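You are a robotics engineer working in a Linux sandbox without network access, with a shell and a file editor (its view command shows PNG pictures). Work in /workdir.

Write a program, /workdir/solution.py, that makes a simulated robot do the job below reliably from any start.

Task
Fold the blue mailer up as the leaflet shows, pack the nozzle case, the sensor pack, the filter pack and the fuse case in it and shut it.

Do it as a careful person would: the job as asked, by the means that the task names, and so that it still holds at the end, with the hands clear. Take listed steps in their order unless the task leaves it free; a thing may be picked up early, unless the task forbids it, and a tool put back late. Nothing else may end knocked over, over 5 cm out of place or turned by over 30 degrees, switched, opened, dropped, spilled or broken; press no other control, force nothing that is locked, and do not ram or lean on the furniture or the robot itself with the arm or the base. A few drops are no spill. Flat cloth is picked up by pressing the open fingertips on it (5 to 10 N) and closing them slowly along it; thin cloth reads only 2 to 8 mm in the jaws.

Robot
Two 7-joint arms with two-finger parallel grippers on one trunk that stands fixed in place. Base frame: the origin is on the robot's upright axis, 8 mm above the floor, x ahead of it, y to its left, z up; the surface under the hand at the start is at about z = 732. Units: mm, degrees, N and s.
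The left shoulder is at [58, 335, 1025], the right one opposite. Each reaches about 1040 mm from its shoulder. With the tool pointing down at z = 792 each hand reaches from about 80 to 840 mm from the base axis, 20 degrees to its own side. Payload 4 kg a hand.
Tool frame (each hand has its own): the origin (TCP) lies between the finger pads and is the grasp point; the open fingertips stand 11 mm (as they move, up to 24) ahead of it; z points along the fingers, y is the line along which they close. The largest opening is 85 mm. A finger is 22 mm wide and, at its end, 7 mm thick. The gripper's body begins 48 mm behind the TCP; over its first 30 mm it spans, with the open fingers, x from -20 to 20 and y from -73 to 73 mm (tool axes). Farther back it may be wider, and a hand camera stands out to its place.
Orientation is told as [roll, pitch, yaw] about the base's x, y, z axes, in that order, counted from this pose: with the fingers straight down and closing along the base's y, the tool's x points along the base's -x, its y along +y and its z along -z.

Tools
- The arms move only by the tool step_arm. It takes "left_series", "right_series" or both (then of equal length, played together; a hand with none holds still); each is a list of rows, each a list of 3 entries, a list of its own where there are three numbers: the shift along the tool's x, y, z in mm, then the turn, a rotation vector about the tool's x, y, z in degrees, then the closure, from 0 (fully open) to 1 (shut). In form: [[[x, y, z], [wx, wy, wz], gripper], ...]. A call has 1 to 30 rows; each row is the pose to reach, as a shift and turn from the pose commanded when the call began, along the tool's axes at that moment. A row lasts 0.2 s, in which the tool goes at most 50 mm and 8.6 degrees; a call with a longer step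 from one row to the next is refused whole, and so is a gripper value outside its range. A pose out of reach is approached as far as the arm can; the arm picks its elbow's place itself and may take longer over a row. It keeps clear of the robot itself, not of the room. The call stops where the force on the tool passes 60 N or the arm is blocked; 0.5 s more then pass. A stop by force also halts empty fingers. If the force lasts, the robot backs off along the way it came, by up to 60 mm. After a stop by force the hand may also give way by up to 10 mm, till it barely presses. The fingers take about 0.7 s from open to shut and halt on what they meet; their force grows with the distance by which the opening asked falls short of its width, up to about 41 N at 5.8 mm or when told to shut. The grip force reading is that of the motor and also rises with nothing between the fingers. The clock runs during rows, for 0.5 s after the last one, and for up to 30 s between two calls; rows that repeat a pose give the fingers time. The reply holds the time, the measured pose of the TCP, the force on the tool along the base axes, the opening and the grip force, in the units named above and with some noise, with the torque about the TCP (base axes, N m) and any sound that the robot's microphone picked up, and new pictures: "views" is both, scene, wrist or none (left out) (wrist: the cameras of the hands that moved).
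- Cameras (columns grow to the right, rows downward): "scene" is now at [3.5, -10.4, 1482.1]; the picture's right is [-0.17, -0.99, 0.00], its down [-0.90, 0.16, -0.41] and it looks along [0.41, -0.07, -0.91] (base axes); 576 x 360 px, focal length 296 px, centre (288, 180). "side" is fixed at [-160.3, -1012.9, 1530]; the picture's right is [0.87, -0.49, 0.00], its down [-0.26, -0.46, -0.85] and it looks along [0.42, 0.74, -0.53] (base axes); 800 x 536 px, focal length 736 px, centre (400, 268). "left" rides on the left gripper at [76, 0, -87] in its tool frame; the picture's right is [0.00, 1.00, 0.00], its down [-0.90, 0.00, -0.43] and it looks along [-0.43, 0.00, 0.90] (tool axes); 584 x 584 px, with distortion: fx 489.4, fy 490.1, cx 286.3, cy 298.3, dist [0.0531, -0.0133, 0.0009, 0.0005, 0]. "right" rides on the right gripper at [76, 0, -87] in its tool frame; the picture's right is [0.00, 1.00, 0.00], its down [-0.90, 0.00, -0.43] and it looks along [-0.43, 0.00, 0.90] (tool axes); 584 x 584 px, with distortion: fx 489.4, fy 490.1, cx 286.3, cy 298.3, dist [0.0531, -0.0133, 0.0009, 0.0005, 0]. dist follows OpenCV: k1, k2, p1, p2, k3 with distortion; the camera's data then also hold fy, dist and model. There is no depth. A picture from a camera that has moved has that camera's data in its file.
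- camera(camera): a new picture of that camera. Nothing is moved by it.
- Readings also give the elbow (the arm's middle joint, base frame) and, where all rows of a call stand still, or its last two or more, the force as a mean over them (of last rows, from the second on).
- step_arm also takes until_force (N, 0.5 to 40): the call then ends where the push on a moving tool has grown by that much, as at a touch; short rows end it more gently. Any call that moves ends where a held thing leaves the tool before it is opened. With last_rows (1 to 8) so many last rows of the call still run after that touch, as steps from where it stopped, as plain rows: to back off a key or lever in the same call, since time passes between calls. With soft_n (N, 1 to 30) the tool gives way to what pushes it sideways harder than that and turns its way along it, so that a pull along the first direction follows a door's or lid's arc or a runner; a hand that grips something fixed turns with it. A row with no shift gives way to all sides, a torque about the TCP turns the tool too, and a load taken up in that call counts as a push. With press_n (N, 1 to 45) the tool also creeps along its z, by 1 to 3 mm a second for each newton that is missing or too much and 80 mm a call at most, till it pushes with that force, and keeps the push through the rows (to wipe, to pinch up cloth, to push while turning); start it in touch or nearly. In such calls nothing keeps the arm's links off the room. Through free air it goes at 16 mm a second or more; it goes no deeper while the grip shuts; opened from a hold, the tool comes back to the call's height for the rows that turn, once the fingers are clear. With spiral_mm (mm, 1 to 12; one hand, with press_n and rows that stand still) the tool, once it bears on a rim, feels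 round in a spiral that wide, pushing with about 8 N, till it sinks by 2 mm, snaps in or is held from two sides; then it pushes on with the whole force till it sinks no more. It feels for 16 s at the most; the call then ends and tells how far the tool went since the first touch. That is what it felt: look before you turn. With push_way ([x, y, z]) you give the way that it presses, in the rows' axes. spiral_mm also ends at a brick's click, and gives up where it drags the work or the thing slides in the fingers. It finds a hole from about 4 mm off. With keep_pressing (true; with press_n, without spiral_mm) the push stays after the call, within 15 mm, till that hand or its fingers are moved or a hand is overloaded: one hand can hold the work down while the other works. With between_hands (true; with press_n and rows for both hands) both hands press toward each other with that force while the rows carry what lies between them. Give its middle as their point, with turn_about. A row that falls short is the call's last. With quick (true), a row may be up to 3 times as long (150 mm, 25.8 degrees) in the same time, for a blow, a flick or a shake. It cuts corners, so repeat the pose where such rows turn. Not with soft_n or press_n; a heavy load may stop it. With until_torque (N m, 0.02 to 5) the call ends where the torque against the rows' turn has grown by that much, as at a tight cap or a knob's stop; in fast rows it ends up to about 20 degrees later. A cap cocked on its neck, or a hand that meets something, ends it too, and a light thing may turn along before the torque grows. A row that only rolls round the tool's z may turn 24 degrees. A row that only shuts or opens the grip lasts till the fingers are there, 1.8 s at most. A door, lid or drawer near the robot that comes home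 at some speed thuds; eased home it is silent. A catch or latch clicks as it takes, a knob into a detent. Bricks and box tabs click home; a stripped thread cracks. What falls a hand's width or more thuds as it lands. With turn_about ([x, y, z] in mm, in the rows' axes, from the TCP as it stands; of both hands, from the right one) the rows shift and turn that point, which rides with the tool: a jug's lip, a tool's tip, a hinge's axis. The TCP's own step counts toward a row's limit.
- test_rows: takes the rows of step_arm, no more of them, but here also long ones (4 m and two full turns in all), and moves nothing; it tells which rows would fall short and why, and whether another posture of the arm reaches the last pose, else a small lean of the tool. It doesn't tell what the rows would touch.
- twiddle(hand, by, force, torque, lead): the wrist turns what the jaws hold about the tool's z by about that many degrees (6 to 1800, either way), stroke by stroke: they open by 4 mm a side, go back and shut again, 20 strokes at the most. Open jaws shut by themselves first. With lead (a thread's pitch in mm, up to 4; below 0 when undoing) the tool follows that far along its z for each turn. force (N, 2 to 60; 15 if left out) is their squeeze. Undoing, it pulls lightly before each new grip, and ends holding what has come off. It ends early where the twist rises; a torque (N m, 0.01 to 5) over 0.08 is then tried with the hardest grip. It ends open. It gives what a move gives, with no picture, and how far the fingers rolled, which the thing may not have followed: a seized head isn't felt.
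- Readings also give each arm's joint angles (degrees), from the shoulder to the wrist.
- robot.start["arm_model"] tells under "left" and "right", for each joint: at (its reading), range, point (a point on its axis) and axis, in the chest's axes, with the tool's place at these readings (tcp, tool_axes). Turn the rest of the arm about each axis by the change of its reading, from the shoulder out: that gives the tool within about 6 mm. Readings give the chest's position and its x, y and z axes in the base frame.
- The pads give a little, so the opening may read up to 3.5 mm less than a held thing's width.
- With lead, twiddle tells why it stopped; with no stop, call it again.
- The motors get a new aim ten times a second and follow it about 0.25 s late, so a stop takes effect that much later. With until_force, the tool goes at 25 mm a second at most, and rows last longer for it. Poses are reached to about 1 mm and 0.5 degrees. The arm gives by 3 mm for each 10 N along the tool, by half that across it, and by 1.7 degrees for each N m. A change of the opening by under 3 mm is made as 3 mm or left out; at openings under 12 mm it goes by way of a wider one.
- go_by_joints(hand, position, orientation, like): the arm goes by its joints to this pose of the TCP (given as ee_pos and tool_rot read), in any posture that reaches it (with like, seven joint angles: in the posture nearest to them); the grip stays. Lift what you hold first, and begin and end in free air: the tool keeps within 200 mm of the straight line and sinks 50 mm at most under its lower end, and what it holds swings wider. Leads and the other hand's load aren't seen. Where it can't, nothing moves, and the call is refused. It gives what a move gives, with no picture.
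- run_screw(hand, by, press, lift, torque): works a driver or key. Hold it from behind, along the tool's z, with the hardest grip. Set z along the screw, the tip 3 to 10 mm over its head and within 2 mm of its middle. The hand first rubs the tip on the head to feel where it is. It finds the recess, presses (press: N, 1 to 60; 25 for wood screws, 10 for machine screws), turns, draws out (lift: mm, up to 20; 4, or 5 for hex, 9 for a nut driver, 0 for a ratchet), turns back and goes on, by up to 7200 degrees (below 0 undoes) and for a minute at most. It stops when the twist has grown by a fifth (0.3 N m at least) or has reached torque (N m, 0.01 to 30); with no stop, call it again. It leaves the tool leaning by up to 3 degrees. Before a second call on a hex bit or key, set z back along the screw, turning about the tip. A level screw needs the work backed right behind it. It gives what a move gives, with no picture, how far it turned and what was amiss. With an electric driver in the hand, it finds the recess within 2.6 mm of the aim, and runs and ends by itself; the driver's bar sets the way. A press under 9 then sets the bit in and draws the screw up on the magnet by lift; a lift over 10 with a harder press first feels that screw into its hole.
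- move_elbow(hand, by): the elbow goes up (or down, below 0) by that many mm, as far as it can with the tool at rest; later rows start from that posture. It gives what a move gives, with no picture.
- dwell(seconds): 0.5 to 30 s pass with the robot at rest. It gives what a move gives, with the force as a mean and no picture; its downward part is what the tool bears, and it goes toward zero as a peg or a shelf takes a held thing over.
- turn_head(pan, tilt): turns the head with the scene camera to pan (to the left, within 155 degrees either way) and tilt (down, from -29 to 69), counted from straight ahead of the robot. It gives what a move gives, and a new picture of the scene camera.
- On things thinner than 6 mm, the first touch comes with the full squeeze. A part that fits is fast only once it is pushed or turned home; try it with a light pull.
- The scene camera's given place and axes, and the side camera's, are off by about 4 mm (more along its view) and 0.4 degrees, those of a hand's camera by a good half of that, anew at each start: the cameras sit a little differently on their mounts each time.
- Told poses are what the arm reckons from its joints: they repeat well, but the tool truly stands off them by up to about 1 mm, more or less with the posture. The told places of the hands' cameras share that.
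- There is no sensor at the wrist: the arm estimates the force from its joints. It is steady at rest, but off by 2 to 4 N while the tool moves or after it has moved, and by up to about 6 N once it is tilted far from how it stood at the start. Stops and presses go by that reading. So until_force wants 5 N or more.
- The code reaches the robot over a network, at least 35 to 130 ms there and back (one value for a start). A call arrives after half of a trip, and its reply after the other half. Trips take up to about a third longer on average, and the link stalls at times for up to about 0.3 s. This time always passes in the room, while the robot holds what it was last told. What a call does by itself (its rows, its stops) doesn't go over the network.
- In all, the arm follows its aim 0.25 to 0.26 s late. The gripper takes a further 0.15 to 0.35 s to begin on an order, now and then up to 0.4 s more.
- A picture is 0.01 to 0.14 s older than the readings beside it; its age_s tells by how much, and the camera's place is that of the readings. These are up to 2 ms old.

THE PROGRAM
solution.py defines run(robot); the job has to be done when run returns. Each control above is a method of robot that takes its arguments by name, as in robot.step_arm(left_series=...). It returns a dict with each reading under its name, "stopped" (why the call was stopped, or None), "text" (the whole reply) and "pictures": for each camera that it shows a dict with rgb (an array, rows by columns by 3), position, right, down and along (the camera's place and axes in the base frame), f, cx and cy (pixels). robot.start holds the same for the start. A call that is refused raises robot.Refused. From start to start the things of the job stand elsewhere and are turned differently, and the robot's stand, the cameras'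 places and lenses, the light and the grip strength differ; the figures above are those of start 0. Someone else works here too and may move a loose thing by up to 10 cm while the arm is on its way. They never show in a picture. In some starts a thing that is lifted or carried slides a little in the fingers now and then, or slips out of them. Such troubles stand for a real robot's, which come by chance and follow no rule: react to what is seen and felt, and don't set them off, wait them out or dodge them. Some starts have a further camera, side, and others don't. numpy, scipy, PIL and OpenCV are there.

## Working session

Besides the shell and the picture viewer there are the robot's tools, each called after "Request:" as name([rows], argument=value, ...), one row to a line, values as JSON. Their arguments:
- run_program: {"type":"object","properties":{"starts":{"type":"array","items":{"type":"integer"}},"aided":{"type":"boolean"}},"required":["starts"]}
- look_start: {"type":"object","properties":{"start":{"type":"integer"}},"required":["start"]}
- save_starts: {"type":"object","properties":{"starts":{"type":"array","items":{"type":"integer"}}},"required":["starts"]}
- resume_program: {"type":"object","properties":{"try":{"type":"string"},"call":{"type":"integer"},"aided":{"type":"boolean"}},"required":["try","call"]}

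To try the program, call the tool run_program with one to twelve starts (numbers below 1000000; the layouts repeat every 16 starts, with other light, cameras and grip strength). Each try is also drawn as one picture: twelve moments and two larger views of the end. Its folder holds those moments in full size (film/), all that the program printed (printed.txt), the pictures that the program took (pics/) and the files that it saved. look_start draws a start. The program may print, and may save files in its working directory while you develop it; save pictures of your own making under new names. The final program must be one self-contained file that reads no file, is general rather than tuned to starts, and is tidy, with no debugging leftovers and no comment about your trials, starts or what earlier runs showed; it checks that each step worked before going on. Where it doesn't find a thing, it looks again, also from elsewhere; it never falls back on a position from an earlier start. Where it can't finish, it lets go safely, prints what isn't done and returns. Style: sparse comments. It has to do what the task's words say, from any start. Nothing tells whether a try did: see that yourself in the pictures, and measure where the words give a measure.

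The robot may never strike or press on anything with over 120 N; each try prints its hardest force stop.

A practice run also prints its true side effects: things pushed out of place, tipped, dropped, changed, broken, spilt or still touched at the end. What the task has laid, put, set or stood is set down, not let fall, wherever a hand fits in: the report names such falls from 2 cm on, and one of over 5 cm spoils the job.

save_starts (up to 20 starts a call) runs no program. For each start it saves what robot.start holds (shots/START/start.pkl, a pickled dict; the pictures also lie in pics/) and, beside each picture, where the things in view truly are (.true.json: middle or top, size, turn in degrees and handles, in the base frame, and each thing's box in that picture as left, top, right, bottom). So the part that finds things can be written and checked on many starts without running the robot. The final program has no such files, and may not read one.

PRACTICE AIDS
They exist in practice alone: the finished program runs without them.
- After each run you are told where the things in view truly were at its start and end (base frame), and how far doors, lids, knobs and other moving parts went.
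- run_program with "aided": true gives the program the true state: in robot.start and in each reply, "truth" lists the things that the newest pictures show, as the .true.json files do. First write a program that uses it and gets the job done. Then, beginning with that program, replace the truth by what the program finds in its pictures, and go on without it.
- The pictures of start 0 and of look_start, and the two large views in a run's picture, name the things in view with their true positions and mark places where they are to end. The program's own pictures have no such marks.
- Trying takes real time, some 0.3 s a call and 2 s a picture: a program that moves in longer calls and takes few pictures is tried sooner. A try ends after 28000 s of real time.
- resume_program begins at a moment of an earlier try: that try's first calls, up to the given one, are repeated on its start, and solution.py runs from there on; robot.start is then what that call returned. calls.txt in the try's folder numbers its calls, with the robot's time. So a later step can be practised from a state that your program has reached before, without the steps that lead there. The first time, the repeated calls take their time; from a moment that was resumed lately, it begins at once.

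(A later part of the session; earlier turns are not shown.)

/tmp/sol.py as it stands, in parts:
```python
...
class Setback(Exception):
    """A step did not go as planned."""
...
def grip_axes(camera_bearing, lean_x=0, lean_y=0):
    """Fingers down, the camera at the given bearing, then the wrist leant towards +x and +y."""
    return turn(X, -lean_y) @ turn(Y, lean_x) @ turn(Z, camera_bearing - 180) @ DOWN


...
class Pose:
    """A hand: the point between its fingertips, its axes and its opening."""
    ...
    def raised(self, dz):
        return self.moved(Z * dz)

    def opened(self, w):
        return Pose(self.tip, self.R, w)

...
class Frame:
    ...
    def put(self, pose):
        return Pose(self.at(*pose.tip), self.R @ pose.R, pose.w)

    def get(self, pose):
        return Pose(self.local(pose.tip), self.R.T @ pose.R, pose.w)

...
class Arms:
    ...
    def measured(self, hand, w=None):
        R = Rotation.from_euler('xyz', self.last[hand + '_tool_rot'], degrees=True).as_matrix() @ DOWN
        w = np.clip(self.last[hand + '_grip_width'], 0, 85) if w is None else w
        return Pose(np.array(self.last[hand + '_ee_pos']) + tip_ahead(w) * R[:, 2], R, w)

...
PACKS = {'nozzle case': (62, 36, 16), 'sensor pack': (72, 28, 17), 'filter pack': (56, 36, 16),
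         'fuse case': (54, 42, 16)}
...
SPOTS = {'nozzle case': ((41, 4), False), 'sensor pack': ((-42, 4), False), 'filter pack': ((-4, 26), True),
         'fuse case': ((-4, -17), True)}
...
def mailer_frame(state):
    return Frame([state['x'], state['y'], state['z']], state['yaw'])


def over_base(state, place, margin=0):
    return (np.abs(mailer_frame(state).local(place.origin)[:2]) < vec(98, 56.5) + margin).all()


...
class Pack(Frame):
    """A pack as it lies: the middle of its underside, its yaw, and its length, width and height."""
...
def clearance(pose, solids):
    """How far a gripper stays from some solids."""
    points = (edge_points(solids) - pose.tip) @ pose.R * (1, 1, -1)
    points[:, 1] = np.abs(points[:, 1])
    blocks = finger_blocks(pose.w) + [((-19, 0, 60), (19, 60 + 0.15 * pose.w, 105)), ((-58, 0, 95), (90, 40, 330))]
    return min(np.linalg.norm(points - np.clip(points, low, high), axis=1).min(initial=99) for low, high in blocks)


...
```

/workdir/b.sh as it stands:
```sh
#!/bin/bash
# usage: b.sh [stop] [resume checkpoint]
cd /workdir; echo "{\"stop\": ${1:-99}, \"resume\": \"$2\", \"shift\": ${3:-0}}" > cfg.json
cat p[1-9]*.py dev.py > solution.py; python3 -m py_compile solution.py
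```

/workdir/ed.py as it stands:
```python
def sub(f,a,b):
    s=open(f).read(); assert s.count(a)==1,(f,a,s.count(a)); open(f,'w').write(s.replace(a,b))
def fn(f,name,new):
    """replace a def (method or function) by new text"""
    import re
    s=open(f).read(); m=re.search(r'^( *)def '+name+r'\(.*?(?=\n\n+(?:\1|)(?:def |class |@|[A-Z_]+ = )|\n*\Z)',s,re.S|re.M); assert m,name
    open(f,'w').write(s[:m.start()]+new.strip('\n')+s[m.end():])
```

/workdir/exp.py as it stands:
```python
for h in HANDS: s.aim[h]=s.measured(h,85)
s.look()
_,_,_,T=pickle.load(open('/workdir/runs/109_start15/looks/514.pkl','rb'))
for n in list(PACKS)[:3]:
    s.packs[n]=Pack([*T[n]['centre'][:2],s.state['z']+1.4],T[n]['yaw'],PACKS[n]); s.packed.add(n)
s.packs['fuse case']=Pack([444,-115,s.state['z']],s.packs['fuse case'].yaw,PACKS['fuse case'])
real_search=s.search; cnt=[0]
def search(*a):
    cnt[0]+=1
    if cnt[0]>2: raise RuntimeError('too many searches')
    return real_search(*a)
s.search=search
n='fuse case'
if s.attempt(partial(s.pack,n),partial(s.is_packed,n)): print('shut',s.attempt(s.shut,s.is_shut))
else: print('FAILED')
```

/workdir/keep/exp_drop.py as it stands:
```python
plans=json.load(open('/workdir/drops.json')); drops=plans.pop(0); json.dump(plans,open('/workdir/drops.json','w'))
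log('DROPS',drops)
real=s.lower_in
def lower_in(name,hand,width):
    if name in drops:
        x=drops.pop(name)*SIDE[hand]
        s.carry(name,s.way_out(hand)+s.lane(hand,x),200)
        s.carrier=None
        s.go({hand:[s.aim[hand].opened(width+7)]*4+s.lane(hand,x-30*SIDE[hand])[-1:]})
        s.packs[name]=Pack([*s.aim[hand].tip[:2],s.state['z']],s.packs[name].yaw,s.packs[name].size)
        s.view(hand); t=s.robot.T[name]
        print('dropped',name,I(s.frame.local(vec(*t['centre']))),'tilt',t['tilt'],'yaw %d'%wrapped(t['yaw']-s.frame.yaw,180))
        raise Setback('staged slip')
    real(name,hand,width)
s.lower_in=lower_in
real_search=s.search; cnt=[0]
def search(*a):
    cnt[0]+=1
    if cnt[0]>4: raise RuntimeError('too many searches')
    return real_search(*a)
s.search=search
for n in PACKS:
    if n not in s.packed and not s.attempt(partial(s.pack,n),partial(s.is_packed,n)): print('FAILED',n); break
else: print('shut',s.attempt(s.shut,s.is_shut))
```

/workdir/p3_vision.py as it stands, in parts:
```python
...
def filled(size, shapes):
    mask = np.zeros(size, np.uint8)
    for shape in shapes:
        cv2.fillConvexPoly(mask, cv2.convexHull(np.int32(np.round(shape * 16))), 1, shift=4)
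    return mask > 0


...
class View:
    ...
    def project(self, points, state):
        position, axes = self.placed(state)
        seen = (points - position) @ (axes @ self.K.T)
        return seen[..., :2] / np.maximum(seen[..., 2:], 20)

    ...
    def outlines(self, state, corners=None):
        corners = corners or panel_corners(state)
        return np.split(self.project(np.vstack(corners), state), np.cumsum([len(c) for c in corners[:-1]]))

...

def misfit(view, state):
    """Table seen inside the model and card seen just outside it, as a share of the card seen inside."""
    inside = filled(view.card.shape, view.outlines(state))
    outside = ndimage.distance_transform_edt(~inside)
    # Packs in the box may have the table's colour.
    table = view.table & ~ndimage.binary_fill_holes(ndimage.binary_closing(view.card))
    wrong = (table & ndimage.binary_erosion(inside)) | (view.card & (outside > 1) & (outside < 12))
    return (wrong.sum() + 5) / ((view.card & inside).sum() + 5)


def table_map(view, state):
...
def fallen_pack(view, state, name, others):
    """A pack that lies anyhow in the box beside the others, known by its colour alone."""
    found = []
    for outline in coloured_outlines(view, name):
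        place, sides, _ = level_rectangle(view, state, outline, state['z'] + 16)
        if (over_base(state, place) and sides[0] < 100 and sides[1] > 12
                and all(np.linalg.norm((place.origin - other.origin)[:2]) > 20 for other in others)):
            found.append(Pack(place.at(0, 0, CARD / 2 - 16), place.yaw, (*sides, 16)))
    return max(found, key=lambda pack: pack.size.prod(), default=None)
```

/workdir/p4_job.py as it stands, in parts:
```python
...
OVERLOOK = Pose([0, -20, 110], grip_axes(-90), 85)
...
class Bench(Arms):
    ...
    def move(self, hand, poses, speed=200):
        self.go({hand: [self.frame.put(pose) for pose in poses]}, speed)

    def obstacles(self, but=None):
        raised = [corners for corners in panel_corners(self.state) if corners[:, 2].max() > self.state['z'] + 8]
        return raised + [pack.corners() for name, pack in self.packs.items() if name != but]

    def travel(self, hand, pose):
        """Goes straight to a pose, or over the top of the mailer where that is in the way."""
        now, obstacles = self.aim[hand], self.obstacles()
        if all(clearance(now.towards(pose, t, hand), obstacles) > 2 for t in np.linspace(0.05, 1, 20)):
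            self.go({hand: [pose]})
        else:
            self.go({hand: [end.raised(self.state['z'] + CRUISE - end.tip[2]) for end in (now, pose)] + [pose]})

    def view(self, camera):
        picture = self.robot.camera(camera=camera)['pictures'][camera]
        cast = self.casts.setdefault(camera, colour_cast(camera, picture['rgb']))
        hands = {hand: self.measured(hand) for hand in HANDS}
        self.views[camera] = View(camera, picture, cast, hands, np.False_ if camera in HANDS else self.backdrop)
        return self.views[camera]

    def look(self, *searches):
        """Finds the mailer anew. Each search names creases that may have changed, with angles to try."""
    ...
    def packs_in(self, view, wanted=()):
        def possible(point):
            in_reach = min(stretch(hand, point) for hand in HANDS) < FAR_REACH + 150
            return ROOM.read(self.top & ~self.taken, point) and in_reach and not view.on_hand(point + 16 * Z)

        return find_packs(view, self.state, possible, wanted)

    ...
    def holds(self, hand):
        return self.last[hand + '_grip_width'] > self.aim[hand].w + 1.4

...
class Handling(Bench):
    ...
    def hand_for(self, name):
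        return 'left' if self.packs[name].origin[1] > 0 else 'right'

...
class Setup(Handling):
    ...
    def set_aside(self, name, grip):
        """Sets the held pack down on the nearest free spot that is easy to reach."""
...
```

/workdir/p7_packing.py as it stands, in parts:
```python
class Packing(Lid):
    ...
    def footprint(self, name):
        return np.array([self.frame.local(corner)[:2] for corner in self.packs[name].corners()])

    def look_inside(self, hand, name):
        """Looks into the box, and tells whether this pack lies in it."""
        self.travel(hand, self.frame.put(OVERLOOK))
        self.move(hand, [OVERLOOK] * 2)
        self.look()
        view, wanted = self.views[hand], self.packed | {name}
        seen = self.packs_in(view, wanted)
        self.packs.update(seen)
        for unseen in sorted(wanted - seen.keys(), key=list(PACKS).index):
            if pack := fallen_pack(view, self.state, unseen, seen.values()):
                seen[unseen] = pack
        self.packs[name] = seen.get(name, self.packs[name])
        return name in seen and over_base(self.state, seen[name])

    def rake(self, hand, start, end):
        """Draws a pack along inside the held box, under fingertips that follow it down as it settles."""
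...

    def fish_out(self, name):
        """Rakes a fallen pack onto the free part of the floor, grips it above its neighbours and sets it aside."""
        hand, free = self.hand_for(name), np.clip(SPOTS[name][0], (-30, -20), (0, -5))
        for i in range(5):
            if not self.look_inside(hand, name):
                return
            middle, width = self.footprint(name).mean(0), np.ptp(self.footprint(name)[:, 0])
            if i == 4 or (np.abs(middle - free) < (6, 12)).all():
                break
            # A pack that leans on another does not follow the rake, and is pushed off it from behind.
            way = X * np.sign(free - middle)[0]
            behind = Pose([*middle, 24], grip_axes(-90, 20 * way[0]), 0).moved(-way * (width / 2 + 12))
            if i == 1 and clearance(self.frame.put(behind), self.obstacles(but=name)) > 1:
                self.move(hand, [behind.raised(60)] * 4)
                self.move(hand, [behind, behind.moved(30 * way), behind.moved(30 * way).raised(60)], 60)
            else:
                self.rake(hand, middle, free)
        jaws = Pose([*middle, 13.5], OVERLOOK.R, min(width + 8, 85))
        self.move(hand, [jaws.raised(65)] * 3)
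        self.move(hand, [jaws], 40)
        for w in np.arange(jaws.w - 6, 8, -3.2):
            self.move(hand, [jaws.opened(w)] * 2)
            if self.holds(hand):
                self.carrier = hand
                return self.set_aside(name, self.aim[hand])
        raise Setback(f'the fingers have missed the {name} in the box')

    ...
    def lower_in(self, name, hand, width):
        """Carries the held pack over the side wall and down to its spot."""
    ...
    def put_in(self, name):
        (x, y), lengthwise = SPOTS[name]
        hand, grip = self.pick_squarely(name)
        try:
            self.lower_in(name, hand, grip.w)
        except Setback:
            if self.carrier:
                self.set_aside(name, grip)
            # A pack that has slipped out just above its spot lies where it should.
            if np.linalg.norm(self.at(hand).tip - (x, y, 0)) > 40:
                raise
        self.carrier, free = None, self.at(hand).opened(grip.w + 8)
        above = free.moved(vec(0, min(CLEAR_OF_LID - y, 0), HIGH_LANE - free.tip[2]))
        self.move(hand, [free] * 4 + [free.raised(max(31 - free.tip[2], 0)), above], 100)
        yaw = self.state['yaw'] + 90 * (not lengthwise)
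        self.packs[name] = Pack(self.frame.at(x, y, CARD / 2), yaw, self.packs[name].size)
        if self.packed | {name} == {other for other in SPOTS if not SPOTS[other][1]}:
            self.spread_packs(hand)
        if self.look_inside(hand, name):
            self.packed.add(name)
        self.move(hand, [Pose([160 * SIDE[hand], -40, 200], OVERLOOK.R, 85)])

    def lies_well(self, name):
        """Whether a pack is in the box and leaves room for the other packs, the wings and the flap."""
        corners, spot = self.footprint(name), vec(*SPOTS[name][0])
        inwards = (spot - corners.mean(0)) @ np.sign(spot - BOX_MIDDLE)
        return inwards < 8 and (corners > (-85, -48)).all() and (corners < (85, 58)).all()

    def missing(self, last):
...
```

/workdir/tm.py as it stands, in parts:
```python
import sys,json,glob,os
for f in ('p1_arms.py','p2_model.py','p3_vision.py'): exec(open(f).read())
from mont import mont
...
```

View /workdir/v/t8.png

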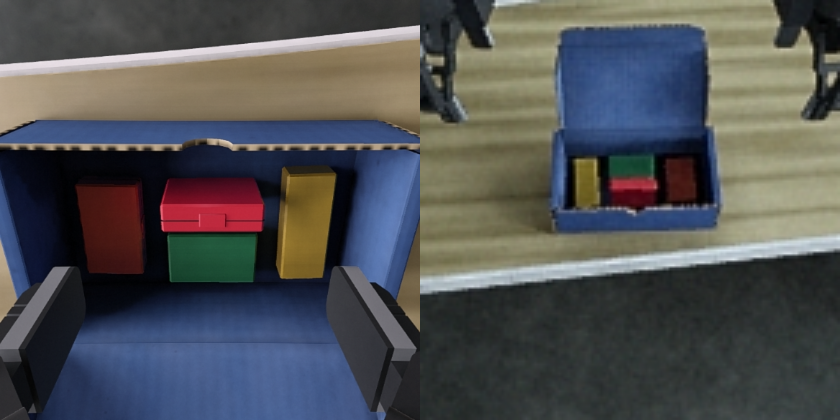

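```bash
cd /workdir && python3 - <<'E'
from ed import *
fn('p3_vision.py','misfit','''
def misfit(view, state):
    """Table seen inside the model and card seen just outside it, as a share of the card seen inside."""
    inside, frame = filled(view.card.shape, view.outlines(state)), mailer_frame(state)
    outside = ndimage.distance_transform_edt(~inside)
    # Packs in the box may have the table's colour.
    contents = filled(view.card.shape, [view.project(Pack(frame.origin, frame.yaw, (160, 100, 20)).corners(), state)])
    wrong = (view.table & ndimage.binary_erosion(inside) & ~contents) | (view.card & (outside > 1) & (outside < 12))
    return (wrong.sum() + 5) / ((view.card & inside).sum() + 5)
''')
sub('p3_vision.py',"[:2]) > 20 for other in others)","[:2]) > 26 for other in others)")
fn('p7_packing.py','look_inside','''
    def look_inside(self, hand, name):
        """Looks into the box, and tells whether this pack lies in it."""
        self.travel(hand, self.frame.put(OVERLOOK))
        self.move(hand, [OVERLOOK] * 2)
        self.look()
        seen = self.packs_in(self.views[hand], self.packed | {name})
        self.packs.update(seen)
        if name not in self.packed | seen.keys():
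            fallen = fallen_pack(self.views[hand], self.state, name, [self.packs[other] for other in self.packed])
            if not fallen:
                return False
            self.packs[name] = fallen
        return over_base(self.state, self.packs[name])
''')
fn('p7_packing.py','fish_out','''
    def shove(self, hand, name, way):
        """Pushes a pack off the one that it leans on, if the fingers fit behind it."""
        corners = self.footprint(name)
        behind = way * (min(way * corners[:, 0]) - 12)
        start, end = (Pose([x, corners[:, 1].mean(), 24], grip_axes(-90, -0.29 * x), 0)
                      for x in (behind, behind + 30 * way))
        if clearance(self.frame.put(start), self.obstacles(but=name)) > 1:
            self.move(hand, [start.raised(60)] * 4)
            self.move(hand, [start, end, end.raised(60)], 60)

    def fish_out(self, name):
        """Works a fallen pack onto the free part of the floor, grips it above its neighbours and sets it aside."""
        hand, free = self.hand_for(name), np.clip(SPOTS[name][0], (-30, -20), (0, -5))
        for i in range(5):
            if not self.look_inside(hand, name):
                return
            middle, width = self.footprint(name).mean(0), np.ptp(self.footprint(name)[:, 0])
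            if i == 4 or (np.abs(middle - free) < (6, 12)).all():
                break
            if i == 1:
                self.shove(hand, name, np.sign(free - middle)[0])
            else:
                self.rake(hand, middle, free)
        jaws = Pose([*middle, 13.5], OVERLOOK.R, min(width + 8, 85))
        self.move(hand, [jaws.raised(65)] * 3)
        self.move(hand, [jaws], 40)
        if self.frame.get(self.measured(hand)).tip[2] > jaws.tip[2] + 3:
            raise Setback(f'there is no room for the fingers round the {name}')
        for w in np.arange(jaws.w - 6, 8, -3.2):
            self.move(hand, [jaws.opened(w)] * 2)
            if self.holds(hand):
                self.carrier = hand
                return self.set_aside(name, self.aim[hand])
        raise Setback(f'the fingers have missed the {name} in the box')
''')
sub('p7_packing.py',"""            self.lower_in(name, hand, grip.w)
        except""","""            self.lower_in(name, hand, grip.w)
            self.packed.add(name)
        except""")
sub('p7_packing.py',"""        return inwards < 8 and (corners > (-85, -48)).all() and (corners < (85, 58)).all()
""","""        leaves_room = inwards < 8 or self.packed == PACKS.keys()
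        return leaves_room and (corners > (-85, -48)).all() and (corners < (85, 58)).all()
""")
E
python3 lint.py | grep -v "unused local"; sed -n '/def put_in/,/def missing/p' p7_packing.py | head -5; ./b.sh 99 runs/074_start15/cp10.pkl
```

```text
unused globals set()
undefined self. set()
unused attrs set()
long 0 lines 1710
    def put_in(self, name):
        (x, y), lengthwise = SPOTS[name]
        hand, grip = self.pick_squarely(name)
        try:
            self.lower_in(name, hand, grip.w)
```

Request:
resume_program(try="109_start15", call=514, aided=true)

```text
start 15: the program ran to its end; ended at 976 s after 94 calls; force stops 0; side effects: none; picture: runs/111_start15/film.png
truly, at the start (base frame, mm): blue mailer middle [530.0, -27.0, 744.0], turned -130.0 degrees; nozzle case middle [427.0, 334.0, 750.0], turned -32.0 degrees; blue mailer inside top [533.0, -30.0, 745.0], turned -130.0 degrees; sensor pack middle [428.0, 240.0, 751.0], turned -134.0 degrees; filter pack middle [462.0, -331.0, 750.0], turned 120.0 degrees; fuse case middle [665.0, -325.0, 750.0], turned -69.0 degrees; blue mailer right back ear middle [516.0, -172.0, 744.0], turned to 0.0 degrees (shut 90.0, open 0.0); blue mailer right lid wing middle [589.0, -219.0, 744.0], turned to 0.0 degrees (shut 90.0, open 0.0); blue mailer right inner wall middle [406.0, -172.0, 744.0], turned to 0.0 degrees (shut 90.0, open 0.0); blue mailer right wall top middle [427.0, -148.0, 744.0], turned to 0.0 degrees (shut 90.0, open 0.0); blue mailer right outer wall middle [447.0, -124.0, 744.0], turned to -0.0 degrees (shut 90.0, open 0.0); blue mailer back wall middle [594.0, -82.0, 744.0], turned to -0.0 degrees (shut 90.0, open 0.0); blue mailer left front ear middle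 [544.0, 118.0, 744.0], turned to -0.0 degrees (shut 90.0, open 0.0); blue mailer lid middle [658.0, -136.0, 744.0], turned to -0.0 degrees (shut 90.0, open 0.0); blue mailer right front ear middle [388.0, -64.0, 744.0], turned to -0.0 degrees (shut 90.0, open 0.0); blue mailer front wall middle [465.0, 28.0, 744.0], turned to 0.0 degrees (shut 90.0, open 0.0)
truly, at the end (base frame, mm): blue mailer middle [460.0, -2.0, 744.0], turned -89.0 degrees; nozzle case middle [468.0, -61.0, 753.0], turned 1.0 degrees; blue mailer inside top [464.0, -2.0, 745.0], turned -89.0 degrees; sensor pack middle [464.0, 60.0, 754.0], turned 2.0 degrees; filter pack middle [487.0, 2.0, 753.0], turned -89.0 degrees; fuse case middle [443.0, 1.0, 753.0], turned -88.0 degrees; blue mailer right wall top middle [462.0, -97.0, 800.0], turned to 92.8 degrees (shut 90.0, open 0.0); blue mailer left wall top middle [458.0, 93.0, 801.0], turned to 91.4 degrees (shut 90.0, open 0.0); blue mailer right lid wing middle [463.0, -89.0, 777.0], turned to 90.1 degrees (shut 90.0, open 0.0); blue mailer left lid wing middle [459.0, 85.0, 777.0], turned to 88.9 degrees (shut 90.0, open 0.0); blue mailer right outer wall middle [462.0, -101.0, 772.0], turned to 89.5 degrees (shut 90.0, open 0.0); blue mailer left outer wall middle [458.0, 96.0, 772.0], turned to 89.5 degrees (shut 90.0, open 0.0); blue mailer right inner wall middle [462.0, -93.0, 772.0], turned to 86.4 degrees (shut 90.0, open 0.0); blue mailer left inner wall middle [458.0, 89.0, 772.0], turned to 87.9 degrees (shut 90.0, open 0.0); blue mailer left front ear middle [426.0, 92.0, 771.0], turned to 89.5 degrees (shut 90.0, open 0.0); blue mailer lid middle [461.0, -2.0, 798.0], turned to 91.5 degrees (shut 90.0, open 0.0)
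truly, parts that move: blue mailer right back ear turns from 90 (shut) to 0 (open) degrees: 0 at the start, 0 to 89.5 on the way, 89.5 at the end; blue mailer right lid wing turns from 90 (shut) to 0 (open) degrees: 0 at the start, 0 to 90.1 on the way, 90.1 at the end; blue mailer right inner wall turns from 90 (shut) to 0 (open) degrees: 0 at the start, 0 to 86.4 on the way, 86.4 at the end; blue mailer right wall top turns from 90 (shut) to 0 (open) degrees: 0 at the start, 0 to 92.9 on the way, 92.8 at the end; blue mailer right outer wall turns from 90 (shut) to 0 (open) degrees: -0 at the start, -0 to 89.5 on the way, 89.5 at the end; blue mailer back wall turns from 90 (shut) to 0 (open) degrees: -0 at the start, -0 to 91.3 on the way, 90.9 at the end; blue mailer left front ear turns from 90 (shut) to 0 (open) degrees: -0 at the start, -0 to 90 on the way, 89.5 at the end; blue mailer lid turns from 90 (shut) to 0 (open) degrees: -0 at the start, -29.2 to 91.5 on the way, 91.5 at the end
shut True
```

```bash
cd /workdir && cp p[1-9]*.py keep/c13/ && echo '[{"nozzle case":80,"filter pack":40,"fuse case":65}]' > drops.json; cp keep/exp_drop.py exp.py; ./b.sh 99 runs/074_start15/cp10.pkl
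```

```text
(no output)
```

Request:
resume_program(try="074_start15", call=292, aided=true)

```text
start 15: the program ran to its end; ended at 1025 s after 377 calls; force stops 0; side effects: none; picture: runs/112_start15/film.png
truly, at the start (base frame, mm): blue mailer middle [530.0, -27.0, 744.0], turned -130.0 degrees; nozzle case middle [427.0, 334.0, 750.0], turned -32.0 degrees; blue mailer inside top [533.0, -30.0, 745.0], turned -130.0 degrees; sensor pack middle [428.0, 240.0, 751.0], turned -134.0 degrees; filter pack middle [462.0, -331.0, 750.0], turned 120.0 degrees; fuse case middle [665.0, -325.0, 750.0], turned -69.0 degrees; blue mailer right back ear middle [516.0, -172.0, 744.0], turned to 0.0 degrees (shut 90.0, open 0.0); blue mailer right lid wing middle [589.0, -219.0, 744.0], turned to 0.0 degrees (shut 90.0, open 0.0); blue mailer right inner wall middle [406.0, -172.0, 744.0], turned to 0.0 degrees (shut 90.0, open 0.0); blue mailer right wall top middle [427.0, -148.0, 744.0], turned to 0.0 degrees (shut 90.0, open 0.0); blue mailer right outer wall middle [447.0, -124.0, 744.0], turned to -0.0 degrees (shut 90.0, open 0.0); blue mailer back wall middle [594.0, -82.0, 744.0], turned to -0.0 degrees (shut 90.0, open 0.0); blue mailer left front ear middle [544.0, 118.0, 744.0], turned to -0.0 degrees (shut 90.0, open 0.0); blue mailer lid middle [658.0, -136.0, 744.0], turned to -0.0 degrees (shut 90.0, open 0.0); blue mailer right front ear middle [388.0, -64.0, 744.0], turned to -0.0 degrees (shut 90.0, open 0.0); blue mailer front wall middle [465.0, 28.0, 744.0], turned to 0.0 degrees (shut 90.0, open 0.0)
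truly, at the end (base frame, mm): blue mailer middle [460.0, 0.0, 744.0], turned -89.0 degrees; nozzle case middle [483.0, -56.0, 753.0], turned 179.0 degrees; blue mailer inside top [464.0, 0.0, 745.0], turned -89.0 degrees; sensor pack middle [461.0, 63.0, 754.0], turned -179.0 degrees; filter pack middle [487.0, 5.0, 753.0], turned 91.0 degrees; fuse case middle [442.0, 4.0, 753.0], turned 91.0 degrees; blue mailer right wall top middle [461.0, -95.0, 800.0], turned to 92.8 degrees (shut 90.0, open 0.0); blue mailer left wall top middle [459.0, 95.0, 801.0], turned to 91.3 degrees (shut 90.0, open 0.0); blue mailer right lid wing middle [462.0, -87.0, 777.0], turned to 90.1 degrees (shut 90.0, open 0.0); blue mailer right outer wall middle [461.0, -98.0, 772.0], turned to 89.5 degrees (shut 90.0, open 0.0); blue mailer left lid wing middle [460.0, 87.0, 777.0], turned to 88.9 degrees (shut 90.0, open 0.0); blue mailer left outer wall middle [459.0, 99.0, 772.0], turned to 89.5 degrees (shut 90.0, open 0.0); blue mailer right inner wall middle [461.0, -91.0, 772.0], turned to 86.5 degrees (shut 90.0, open 0.0); blue mailer left inner wall middle [459.0, 91.0, 772.0], turned to 88.0 degrees (shut 90.0, open 0.0); blue mailer lid middle [461.0, 0.0, 798.0], turned to 91.4 degrees (shut 90.0, open 0.0); blue mailer front wall middle [403.0, -1.0, 772.0], turned to 89.3 degrees (shut 90.0, open 0.0)
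truly, parts that move: blue mailer right back ear turns from 90 (shut) to 0 (open) degrees: 0 at the start, 0 to 89.5 on the way, 89.5 at the end; blue mailer right lid wing turns from 90 (shut) to 0 (open) degrees: 0 at the start, 0 to 90.2 on the way, 90.1 at the end; blue mailer right inner wall turns from 90 (shut) to 0 (open) degrees: 0 at the start, 0 to 86.5 on the way, 86.5 at the end; blue mailer right wall top turns from 90 (shut) to 0 (open) degrees: 0 at the start, 0 to 92.9 on the way, 92.8 at the end; blue mailer right outer wall turns from 90 (shut) to 0 (open) degrees: -0 at the start, -0 to 90.4 on the way, 89.5 at the end; blue mailer back wall turns from 90 (shut) to 0 (open) degrees: -0 at the start, -0 to 91.3 on the way, 91 at the end; blue mailer left front ear turns from 90 (shut) to 0 (open) degrees: -0 at the start, -0 to 90 on the way, 89.5 at the end; blue mailer lid turns from 90 (shut) to 0 (open) degrees: -0 at the start, -29.2 to 91.4 on the way, 91.4 at the end
dropped nozzle case -52,-12,11 tilt 180 yaw -82
Setback: staged slip
Setback: stopped in row 1 (left hand): the held thing left the tool; the commanded pose is now the measured one
dropped filter pack -22,-14,20 tilt 160 yaw 0
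Setback: staged slip
dropped fuse case 53,-33,21 tilt 31 yaw 0
Setback: staged slip
shut True
```

```bash
cd /workdir && rm -f exp.py && python3 lint.py | grep -v "unused local"; cat p[1-9]*.py > solution.py && python3 -m py_compile solution.py && cp solution.py keep/solution_113.py && grep -n "open(\|truth\|pickle\|import os\|json" solution.py; wc -l solution.py
```

```text
unused globals set()
undefined self. set()
unused attrs set()
long 0 lines 1710
1710 solution.py
```

Request:
run_program(starts=[236,280,261,273,221,308,246,317,264,300,291,310])

```text
start 236: the program ran to its end; ended at 750 s after 461 calls; force stops 0; side effects: none; picture: runs/113_start236/film.png
truly, at the start (base frame, mm): blue mailer middle [523.0, 98.0, 734.0], turned 107.0 degrees; nozzle case middle [352.0, 352.0, 741.0], turned 169.0 degrees; blue mailer inside top [520.0, 96.0, 736.0], turned 107.0 degrees; sensor pack middle [491.0, 456.0, 741.0], turned 135.0 degrees; filter pack middle [368.0, -182.0, 741.0], turned -10.0 degrees; fuse case middle [450.0, -196.0, 741.0], turned -168.0 degrees; blue mailer left inner wall middle [578.0, -85.0, 734.0], turned to 0.0 degrees (shut 90.0, open 0.0); blue mailer left wall top middle [569.0, -55.0, 734.0], turned to 0.0 degrees (shut 90.0, open 0.0); blue mailer left outer wall middle [560.0, -24.0, 734.0], turned to -0.0 degrees (shut 90.0, open 0.0); blue mailer left back ear middle [477.0, -41.0, 734.0], turned to 0.0 degrees (shut 90.0, open 0.0); blue mailer left front ear middle [638.0, 7.0, 734.0], turned to -0.0 degrees (shut 90.0, open 0.0); blue mailer left lid wing middle [392.0, -54.0, 734.0], turned to 0.0 degrees (shut 90.0, open 0.0); blue mailer back wall middle [442.0, 73.0, 734.0], turned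 to -0.0 degrees (shut 90.0, open 0.0); blue mailer right inner wall middle [469.0, 280.0, 734.0], turned to 0.0 degrees (shut 90.0, open 0.0); blue mailer right wall top middle [478.0, 250.0, 734.0], turned to 0.0 degrees (shut 90.0, open 0.0); blue mailer right outer wall middle [487.0, 219.0, 734.0], turned to -0.0 degrees (shut 90.0, open 0.0)
truly, at the end (base frame, mm): blue mailer middle [439.0, -8.0, 734.0], turned -88.0 degrees; nozzle case middle [444.0, -66.0, 744.0], turned 1.0 degrees; blue mailer inside top [443.0, -8.0, 736.0], turned -88.0 degrees; sensor pack middle [439.0, 53.0, 744.0], turned 3.0 degrees; filter pack middle [464.0, -3.0, 744.0], turned 92.0 degrees; fuse case middle [423.0, -5.0, 744.0], turned -88.0 degrees; blue mailer left wall top middle [436.0, 87.0, 791.0], turned to 91.6 degrees (shut 90.0, open 0.0); blue mailer right wall top middle [442.0, -103.0, 791.0], turned to 93.1 degrees (shut 90.0, open 0.0); blue mailer left lid wing middle [436.0, 78.0, 768.0], turned to 93.5 degrees (shut 90.0, open 0.0); blue mailer right lid wing middle [442.0, -93.0, 768.0], turned to 94.3 degrees (shut 90.0, open 0.0); blue mailer left outer wall middle [436.0, 90.0, 763.0], turned to 89.5 degrees (shut 90.0, open 0.0); blue mailer right outer wall middle [442.0, -107.0, 763.0], turned to 89.5 degrees (shut 90.0, open 0.0); blue mailer left inner wall middle [436.0, 83.0, 763.0], turned to 87.6 degrees (shut 90.0, open 0.0); blue mailer right inner wall middle [442.0, -99.0, 763.0], turned to 86.2 degrees (shut 90.0, open 0.0); blue mailer right front ear middle [410.0, -104.0, 762.0], turned to 89.5 degrees (shut 90.0, open 0.0); blue mailer left front ear middle [404.0, 86.0, 762.0], turned to 89.5 degrees (shut 90.0, open 0.0)
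truly, parts that move: blue mailer left inner wall turns from 90 (shut) to 0 (open) degrees: 0 at the start, 0 to 101.7 on the way, 87.6 at the end; blue mailer left wall top turns from 90 (shut) to 0 (open) degrees: 0 at the start, 0 to 98.2 on the way, 91.6 at the end; blue mailer left outer wall turns from 90 (shut) to 0 (open) degrees: -0 at the start, -0 to 90.4 on the way, 89.5 at the end; blue mailer left back ear turns from 90 (shut) to 0 (open) degrees: 0 at the start, -67.6 to 160.8 on the way, 89.5 at the end; blue mailer left front ear turns from 90 (shut) to 0 (open) degrees: -0 at the start, -22.2 to 158.5 on the way, 89.5 at the end; blue mailer left lid wing turns from 90 (shut) to 0 (open) degrees: 0 at the start, 0 to 163.8 on the way, 93.5 at the end; blue mailer back wall turns from 90 (shut) to 0 (open) degrees: -0 at the start, -0 to 157.6 on the way, 91.1 at the end; blue mailer right inner wall turns from 90 (shut) to 0 (open) degrees: 0 at the start, 0 to 102 on the way, 86.2 at the end
The mailer is folded, packed and shut.

start 280: the program ran to its end; ended at 815 s after 505 calls; force stops 0; side effects: none; picture: runs/113_start280/film.png
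truly, at the start (base frame, mm): blue mailer middle [613.0, -194.0, 745.0], turned 84.0 degrees; nozzle case middle [374.0, 267.0, 751.0], turned -135.0 degrees; blue mailer inside top [609.0, -193.0, 746.0], turned 84.0 degrees; sensor pack middle [479.0, 301.0, 752.0], turned 118.0 degrees; filter pack middle [330.0, -300.0, 751.0], turned -45.0 degrees; fuse case middle [393.0, -434.0, 751.0], turned 176.0 degrees; blue mailer right inner wall middle [634.0, -5.0, 745.0], turned to 0.0 degrees (shut 90.0, open 0.0); blue mailer right back ear middle [543.0, -65.0, 745.0], turned to 0.0 degrees (shut 90.0, open 0.0); blue mailer right wall top middle [630.0, -36.0, 745.0], turned to 0.0 degrees (shut 90.0, open 0.0); blue mailer right lid wing middle [456.0, -68.0, 745.0], turned to 0.0 degrees (shut 90.0, open 0.0); blue mailer right outer wall middle [627.0, -67.0, 745.0], turned to -0.0 degrees (shut 90.0, open 0.0); blue mailer left back ear middle [516.0, -303.0, 745.0], turned to 0.0 degrees (shut 90.0, open 0.0); blue mailer left inner wall middle [592.0, -383.0, 745.0], turned to 0.0 degrees (shut 90.0, open 0.0); blue mailer left wall top middle [595.0, -351.0, 745.0], turned to 0.0 degrees (shut 90.0, open 0.0); blue mailer left lid wing middle [433.0, -282.0, 745.0], turned to 0.0 degrees (shut 90.0, open 0.0); blue mailer right front ear middle [709.0, -84.0, 745.0], turned to -0.0 degrees (shut 90.0, open 0.0)
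truly, at the end (base frame, mm): blue mailer middle [430.0, 0.0, 745.0], turned -90.0 degrees; nozzle case middle [433.0, -59.0, 754.0], turned 179.0 degrees; sensor pack middle [434.0, 63.0, 755.0], turned 0.0 degrees; filter pack middle [455.0, 4.0, 754.0], turned 90.0 degrees; fuse case middle [412.0, 4.0, 754.0], turned -91.0 degrees; blue mailer right wall top middle [430.0, -95.0, 802.0], turned to 92.8 degrees (shut 90.0, open 0.0); blue mailer left wall top middle [431.0, 95.0, 802.0], turned to 91.7 degrees (shut 90.0, open 0.0); blue mailer right lid wing middle [430.0, -85.0, 779.0], turned to 95.6 degrees (shut 90.0, open 0.0); blue mailer right outer wall middle [430.0, -98.0, 774.0], turned to 89.5 degrees (shut 90.0, open 0.0); blue mailer left lid wing middle [431.0, 86.0, 779.0], turned to 92.4 degrees (shut 90.0, open 0.0); blue mailer right inner wall middle [430.0, -91.0, 774.0], turned to 86.4 degrees (shut 90.0, open 0.0); blue mailer left outer wall middle [431.0, 99.0, 774.0], turned to 89.5 degrees (shut 90.0, open 0.0); blue mailer right front ear middle [398.0, -95.0, 772.0], turned to 89.5 degrees (shut 90.0, open 0.0); blue mailer left inner wall middle [430.0, 91.0, 774.0], turned to 87.6 degrees (shut 90.0, open 0.0); blue mailer left front ear middle [399.0, 95.0, 772.0], turned to 89.5 degrees (shut 90.0, open 0.0); blue mailer right back ear middle [461.0, -95.0, 772.0], turned to 89.5 degrees (shut 90.0, open 0.0)
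truly, parts that move: blue mailer right inner wall turns from 90 (shut) to 0 (open) degrees: 0 at the start, 0 to 101.8 on the way, 86.4 at the end; blue mailer right back ear turns from 90 (shut) to 0 (open) degrees: 0 at the start, -57.7 to 159.1 on the way, 89.5 at the end; blue mailer right wall top turns from 90 (shut) to 0 (open) degrees: 0 at the start, 0 to 98.8 on the way, 92.8 at the end; blue mailer right lid wing turns from 90 (shut) to 0 (open) degrees: 0 at the start, 0 to 167.8 on the way, 95.6 at the end; blue mailer right outer wall turns from 90 (shut) to 0 (open) degrees: -0 at the start, -0 to 90.5 on the way, 89.5 at the end; blue mailer left back ear turns from 90 (shut) to 0 (open) degrees: 0 at the start, -57.7 to 159.8 on the way, 89.5 at the end; blue mailer left inner wall turns from 90 (shut) to 0 (open) degrees: 0 at the start, 0 to 109.9 on the way, 87.6 at the end; blue mailer left wall top turns from 90 (shut) to 0 (open) degrees: 0 at the start, 0 to 98.2 on the way, 91.7 at the end
Setback: stopped in row 6 (right hand): the held thing left the tool; the commanded pose is now the measured one
The mailer is folded, packed and shut.

start 261: the program ran to its end; ended at 746 s after 494 calls; force stops 0; side effects: none; picture: runs/113_start261/film.png
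truly, at the start (base frame, mm): blue mailer middle [493.0, -25.0, 734.0], turned -164.0 degrees; nozzle case middle [458.0, 253.0, 741.0], turned -128.0 degrees; blue mailer inside top [494.0, -29.0, 736.0], turned -164.0 degrees; sensor pack middle [649.0, 223.0, 741.0], turned -52.0 degrees; filter pack middle [301.0, -286.0, 741.0], turned 159.0 degrees; fuse case middle [507.0, -384.0, 741.0], turned -22.0 degrees; blue mailer left front ear middle [586.0, 88.0, 734.0], turned to -0.0 degrees (shut 90.0, open 0.0); blue mailer front wall middle [470.0, 57.0, 734.0], turned to 0.0 degrees (shut 90.0, open 0.0); blue mailer right lid wing middle [434.0, -217.0, 734.0], turned to 0.0 degrees (shut 90.0, open 0.0); blue mailer tuck flap middle [560.0, -264.0, 734.0], turned to -0.0 degrees (shut 90.0, open 0.0); blue mailer lid middle [538.0, -187.0, 734.0], turned to -0.0 degrees (shut 90.0, open 0.0); blue mailer right back ear middle [400.0, -138.0, 734.0], turned to 0.0 degrees (shut 90.0, open 0.0); blue mailer back wall middle [516.0, -107.0, 734.0], turned to -0.0 degrees (shut 90.0, open 0.0); blue mailer left outer wall middle [615.0, 9.0, 734.0], turned to -0.0 degrees (shut 90.0, open 0.0); blue mailer left lid wing middle [642.0, -159.0, 734.0], turned to 0.0 degrees (shut 90.0, open 0.0); blue mailer left wall top middle [646.0, 18.0, 734.0], turned to 0.0 degrees (shut 90.0, open 0.0)
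truly, at the end (base frame, mm): blue mailer middle [431.0, -2.0, 734.0], turned -93.0 degrees; nozzle case middle [431.0, -59.0, 744.0], turned 176.0 degrees; blue mailer inside top [435.0, -2.0, 736.0], turned -93.0 degrees; sensor pack middle [437.0, 60.0, 744.0], turned 179.0 degrees; filter pack middle [457.0, 1.0, 744.0], turned -93.0 degrees; fuse case middle [414.0, 3.0, 744.0], turned 87.0 degrees; blue mailer left wall top middle [435.0, 93.0, 791.0], turned to 93.3 degrees (shut 90.0, open 0.0); blue mailer right wall top middle [427.0, -97.0, 791.0], turned to 92.7 degrees (shut 90.0, open 0.0); blue mailer left lid wing middle [436.0, 85.0, 768.0], turned to 91.1 degrees (shut 90.0, open 0.0); blue mailer left outer wall middle [436.0, 97.0, 763.0], turned to 89.5 degrees (shut 90.0, open 0.0); blue mailer right lid wing middle [428.0, -86.0, 768.0], turned to 96.2 degrees (shut 90.0, open 0.0); blue mailer right outer wall middle [427.0, -100.0, 763.0], turned to 89.5 degrees (shut 90.0, open 0.0); blue mailer left front ear middle [404.0, 95.0, 762.0], turned to 89.5 degrees (shut 90.0, open 0.0); blue mailer left inner wall middle [435.0, 90.0, 763.0], turned to 86.0 degrees (shut 90.0, open 0.0); blue mailer right inner wall middle [427.0, -93.0, 763.0], turned to 86.6 degrees (shut 90.0, open 0.0); blue mailer right front ear middle [395.0, -95.0, 762.0], turned to 89.5 degrees (shut 90.0, open 0.0)
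truly, parts that move: blue mailer left front ear turns from 90 (shut) to 0 (open) degrees: -0 at the start, -20.7 to 159.1 on the way, 89.5 at the end; blue mailer front wall turns from 90 (shut) to 0 (open) degrees: 0 at the start, 0 to 143.8 on the way, 89.4 at the end; blue mailer right lid wing turns from 90 (shut) to 0 (open) degrees: 0 at the start, 0 to 169.5 on the way, 96.2 at the end; blue mailer tuck flap turns from 90 (shut) to 0 (open) degrees: -0 at the start, -0 to 95.7 on the way, 88 at the end; blue mailer lid turns from 90 (shut) to 0 (open) degrees: -0 at the start, -67.7 to 91.5 on the way, 91.5 at the end; blue mailer right back ear turns from 90 (shut) to 0 (open) degrees: 0 at the start, -63.4 to 158 on the way, 89.5 at the end; blue mailer back wall turns from 90 (shut) to 0 (open) degrees: -0 at the start, -0 to 156.5 on the way, 90.9 at the end; blue mailer left outer wall turns from 90 (shut) to 0 (open) degrees: -0 at the start, -0 to 90.5 on the way, 89.5 at the end
Setback: stopped in row 8 (left hand): the held thing left the tool; the commanded pose is now the measured one
Setback: stopped in row 9 (left hand): the held thing left the tool; the commanded pose is now the measured one
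The mailer is folded, packed and shut.

start 273: the program ran to its end; ended at 722 s after 476 calls; force stops 0; side effects: none; picture: runs/113_start273/film.png
truly, at the start (base frame, mm): blue mailer middle [376.0, -106.0, 743.0], turned -56.0 degrees; nozzle case middle [346.0, 289.0, 749.0], turned -134.0 degrees; blue mailer inside top [380.0, -104.0, 744.0], turned -56.0 degrees; sensor pack middle [596.0, 182.0, 750.0], turned -180.0 degrees; filter pack middle [285.0, -460.0, 749.0], turned 57.0 degrees; fuse case middle [288.0, -335.0, 749.0], turned 86.0 degrees; blue mailer right inner wall middle [483.0, -264.0, 743.0], turned to 0.0 degrees (shut 90.0, open 0.0); blue mailer right wall top middle [465.0, -238.0, 743.0], turned to 0.0 degrees (shut 90.0, open 0.0); blue mailer right outer wall middle [447.0, -211.0, 743.0], turned to -0.0 degrees (shut 90.0, open 0.0); blue mailer right front ear middle [374.0, -252.0, 743.0], turned to -0.0 degrees (shut 90.0, open 0.0); blue mailer right back ear middle [513.0, -158.0, 743.0], turned to 0.0 degrees (shut 90.0, open 0.0); blue mailer tuck flap middle [582.0, 33.0, 743.0], turned to -0.0 degrees (shut 90.0, open 0.0); blue mailer lid middle [516.0, -12.0, 743.0], turned to -0.0 degrees (shut 90.0, open 0.0); blue mailer left lid wing middle [457.0, 78.0, 743.0], turned to 0.0 degrees (shut 90.0, open 0.0); blue mailer back wall middle [447.0, -58.0, 743.0], turned to -0.0 degrees (shut 90.0, open 0.0); blue mailer right lid wing middle [577.0, -101.0, 743.0], turned to 0.0 degrees (shut 90.0, open 0.0)
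truly, at the end (base frame, mm): blue mailer middle [440.0, -2.0, 743.0], turned -89.0 degrees; nozzle case middle [444.0, -60.0, 752.0], turned 180.0 degrees; blue mailer inside top [444.0, -2.0, 744.0], turned -89.0 degrees; sensor pack middle [442.0, 60.0, 753.0], turned 2.0 degrees; filter pack middle [464.0, 2.0, 752.0], turned -89.0 degrees; fuse case middle [421.0, 2.0, 752.0], turned -89.0 degrees; blue mailer right wall top middle [441.0, -97.0, 800.0], turned to 92.5 degrees (shut 90.0, open 0.0); blue mailer left wall top middle [438.0, 93.0, 800.0], turned to 91.0 degrees (shut 90.0, open 0.0); blue mailer right lid wing middle [441.0, -88.0, 777.0], turned to 92.6 degrees (shut 90.0, open 0.0); blue mailer right outer wall middle [441.0, -101.0, 772.0], turned to 89.5 degrees (shut 90.0, open 0.0); blue mailer left lid wing middle [439.0, 83.0, 777.0], turned to 94.3 degrees (shut 90.0, open 0.0); blue mailer left outer wall middle [438.0, 96.0, 772.0], turned to 89.5 degrees (shut 90.0, open 0.0); blue mailer right inner wall middle [441.0, -94.0, 772.0], turned to 86.8 degrees (shut 90.0, open 0.0); blue mailer right front ear middle [409.0, -98.0, 770.0], turned to 89.5 degrees (shut 90.0, open 0.0); blue mailer left inner wall middle [438.0, 89.0, 772.0], turned to 88.3 degrees (shut 90.0, open 0.0); blue mailer left front ear middle [406.0, 92.0, 770.0], turned to 89.5 degrees (shut 90.0, open 0.0)
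truly, parts that move: blue mailer right inner wall turns from 90 (shut) to 0 (open) degrees: 0 at the start, 0 to 109.8 on the way, 86.8 at the end; blue mailer right wall top turns from 90 (shut) to 0 (open) degrees: 0 at the start, 0 to 99.1 on the way, 92.5 at the end; blue mailer right outer wall turns from 90 (shut) to 0 (open) degrees: -0 at the start, -0 to 90.5 on the way, 89.5 at the end; blue mailer right front ear turns from 90 (shut) to 0 (open) degrees: -0 at the start, -24.7 to 166.5 on the way, 89.5 at the end; blue mailer right back ear turns from 90 (shut) to 0 (open) degrees: 0 at the start, -83.1 to 155.6 on the way, 89.5 at the end; blue mailer tuck flap turns from 90 (shut) to 0 (open) degrees: -0 at the start, -0 to 94.8 on the way, 88 at the end; blue mailer lid turns from 90 (shut) to 0 (open) degrees: -0 at the start, -69.6 to 91.5 on the way, 91.5 at the end; blue mailer left lid wing turns from 90 (shut) to 0 (open) degrees: 0 at the start, 0 to 163.5 on the way, 94.3 at the end
The mailer is folded, packed and shut.

start 221: the program ran to its end; ended at 795 s after 504 calls; force stops 0; side effects: none; picture: runs/113_start221/film.png
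truly, at the start (base frame, mm): blue mailer middle [507.0, 91.0, 738.0], turned -179.0 degrees; nozzle case middle [687.0, 251.0, 745.0], turned -117.0 degrees; blue mailer inside top [507.0, 87.0, 740.0], turned -179.0 degrees; sensor pack middle [491.0, 280.0, 745.0], turned -47.0 degrees; filter pack middle [645.0, -293.0, 745.0], turned -80.0 degrees; fuse case middle [362.0, -270.0, 745.0], turned 20.0 degrees; blue mailer right lid wing middle [402.0, -80.0, 738.0], turned to 0.0 degrees (shut 90.0, open 0.0); blue mailer front wall middle [505.0, 176.0, 738.0], turned to 0.0 degrees (shut 90.0, open 0.0); blue mailer lid middle [510.0, -77.0, 738.0], turned to -0.0 degrees (shut 90.0, open 0.0); blue mailer tuck flap middle [512.0, -157.0, 738.0], turned to -0.0 degrees (shut 90.0, open 0.0); blue mailer right front ear middle [385.0, 173.0, 738.0], turned to -0.0 degrees (shut 90.0, open 0.0); blue mailer right back ear middle [389.0, 5.0, 738.0], turned to 0.0 degrees (shut 90.0, open 0.0); blue mailer back wall middle [508.0, 6.0, 738.0], turned to -0.0 degrees (shut 90.0, open 0.0); blue mailer left front ear middle [625.0, 178.0, 738.0], turned to -0.0 degrees (shut 90.0, open 0.0); blue mailer left lid wing middle [618.0, -76.0, 738.0], turned to 0.0 degrees (shut 90.0, open 0.0); blue mailer right outer wall middle [380.0, 89.0, 738.0], turned to -0.0 degrees (shut 90.0, open 0.0)
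truly, at the end (base frame, mm): blue mailer middle [446.0, -8.0, 738.0], turned -88.0 degrees; nozzle case middle [451.0, -66.0, 748.0], turned -179.0 degrees; blue mailer inside top [450.0, -8.0, 740.0], turned -88.0 degrees; sensor pack middle [445.0, 54.0, 748.0], turned -176.0 degrees; filter pack middle [473.0, -2.0, 748.0], turned 92.0 degrees; fuse case middle [430.0, -4.0, 748.0], turned 92.0 degrees; blue mailer right wall top middle [449.0, -104.0, 795.0], turned to 92.8 degrees (shut 90.0, open 0.0); blue mailer left wall top middle [444.0, 87.0, 795.0], turned to 90.1 degrees (shut 90.0, open 0.0); blue mailer right lid wing middle [449.0, -94.0, 772.0], turned to 94.7 degrees (shut 90.0, open 0.0); blue mailer right outer wall middle [449.0, -107.0, 767.0], turned to 89.5 degrees (shut 90.0, open 0.0); blue mailer left lid wing middle [444.0, 78.0, 772.0], turned to 91.1 degrees (shut 90.0, open 0.0); blue mailer left outer wall middle [444.0, 90.0, 767.0], turned to 89.5 degrees (shut 90.0, open 0.0); blue mailer right inner wall middle [449.0, -100.0, 767.0], turned to 86.5 degrees (shut 90.0, open 0.0); blue mailer right front ear middle [417.0, -104.0, 766.0], turned to 89.5 degrees (shut 90.0, open 0.0); blue mailer left inner wall middle [444.0, 83.0, 767.0], turned to 89.2 degrees (shut 90.0, open 0.0); blue mailer left front ear middle [412.0, 86.0, 766.0], turned to 89.5 degrees (shut 90.0, open 0.0)
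truly, parts that move: blue mailer right lid wing turns from 90 (shut) to 0 (open) degrees: 0 at the start, 0 to 166.8 on the way, 94.7 at the end; blue mailer front wall turns from 90 (shut) to 0 (open) degrees: 0 at the start, 0 to 144.2 on the way, 89.3 at the end; blue mailer lid turns from 90 (shut) to 0 (open) degrees: -0 at the start, -69.1 to 91.4 on the way, 91.4 at the end; blue mailer tuck flap turns from 90 (shut) to 0 (open) degrees: -0 at the start, -0 to 95.6 on the way, 88.1 at the end; blue mailer right front ear turns from 90 (shut) to 0 (open) degrees: -0 at the start, -21.7 to 161.9 on the way, 89.5 at the end; blue mailer right back ear turns from 90 (shut) to 0 (open) degrees: 0 at the start, -67.8 to 160.7 on the way, 89.5 at the end; blue mailer back wall turns from 90 (shut) to 0 (open) degrees: -0 at the start, -0 to 157.9 on the way, 91 at the end; blue mailer left front ear turns from 90 (shut) to 0 (open) degrees: -0 at the start, -21.7 to 158.2 on the way, 89.5 at the end
Setback: the fingers find nothing to press on
The mailer is folded, packed and shut.

start 308: the program ran to its end; ended at 851 s after 542 calls; force stops 0; side effects: none; picture: runs/113_start308/film.png
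truly, at the start (base frame, mm): blue mailer middle [511.0, 222.0, 735.0], turned -174.0 degrees; nozzle case middle [335.0, 392.0, 742.0], turned 86.0 degrees; blue mailer inside top [512.0, 218.0, 737.0], turned -174.0 degrees; sensor pack middle [400.0, 384.0, 742.0], turned -79.0 degrees; filter pack middle [336.0, 89.0, 742.0], turned -86.0 degrees; fuse case middle [372.0, -98.0, 742.0], turned 74.0 degrees; blue mailer right lid wing middle [423.0, 41.0, 735.0], turned to 0.0 degrees (shut 90.0, open 0.0); blue mailer right back ear middle [402.0, 125.0, 735.0], turned to 0.0 degrees (shut 90.0, open 0.0); blue mailer tuck flap middle [539.0, -25.0, 735.0], turned to -0.0 degrees (shut 90.0, open 0.0); blue mailer lid middle [530.0, 54.0, 735.0], turned to -0.0 degrees (shut 90.0, open 0.0); blue mailer front wall middle [502.0, 306.0, 735.0], turned to 0.0 degrees (shut 90.0, open 0.0); blue mailer back wall middle [521.0, 137.0, 735.0], turned to -0.0 degrees (shut 90.0, open 0.0); blue mailer right wall top middle [353.0, 204.0, 735.0], turned to 0.0 degrees (shut 90.0, open 0.0); blue mailer right inner wall middle [322.0, 201.0, 735.0], turned to 0.0 degrees (shut 90.0, open 0.0); blue mailer right outer wall middle [385.0, 208.0, 735.0], turned to -0.0 degrees (shut 90.0, open 0.0); blue mailer left front ear middle [621.0, 318.0, 735.0], turned to -0.0 degrees (shut 90.0, open 0.0)
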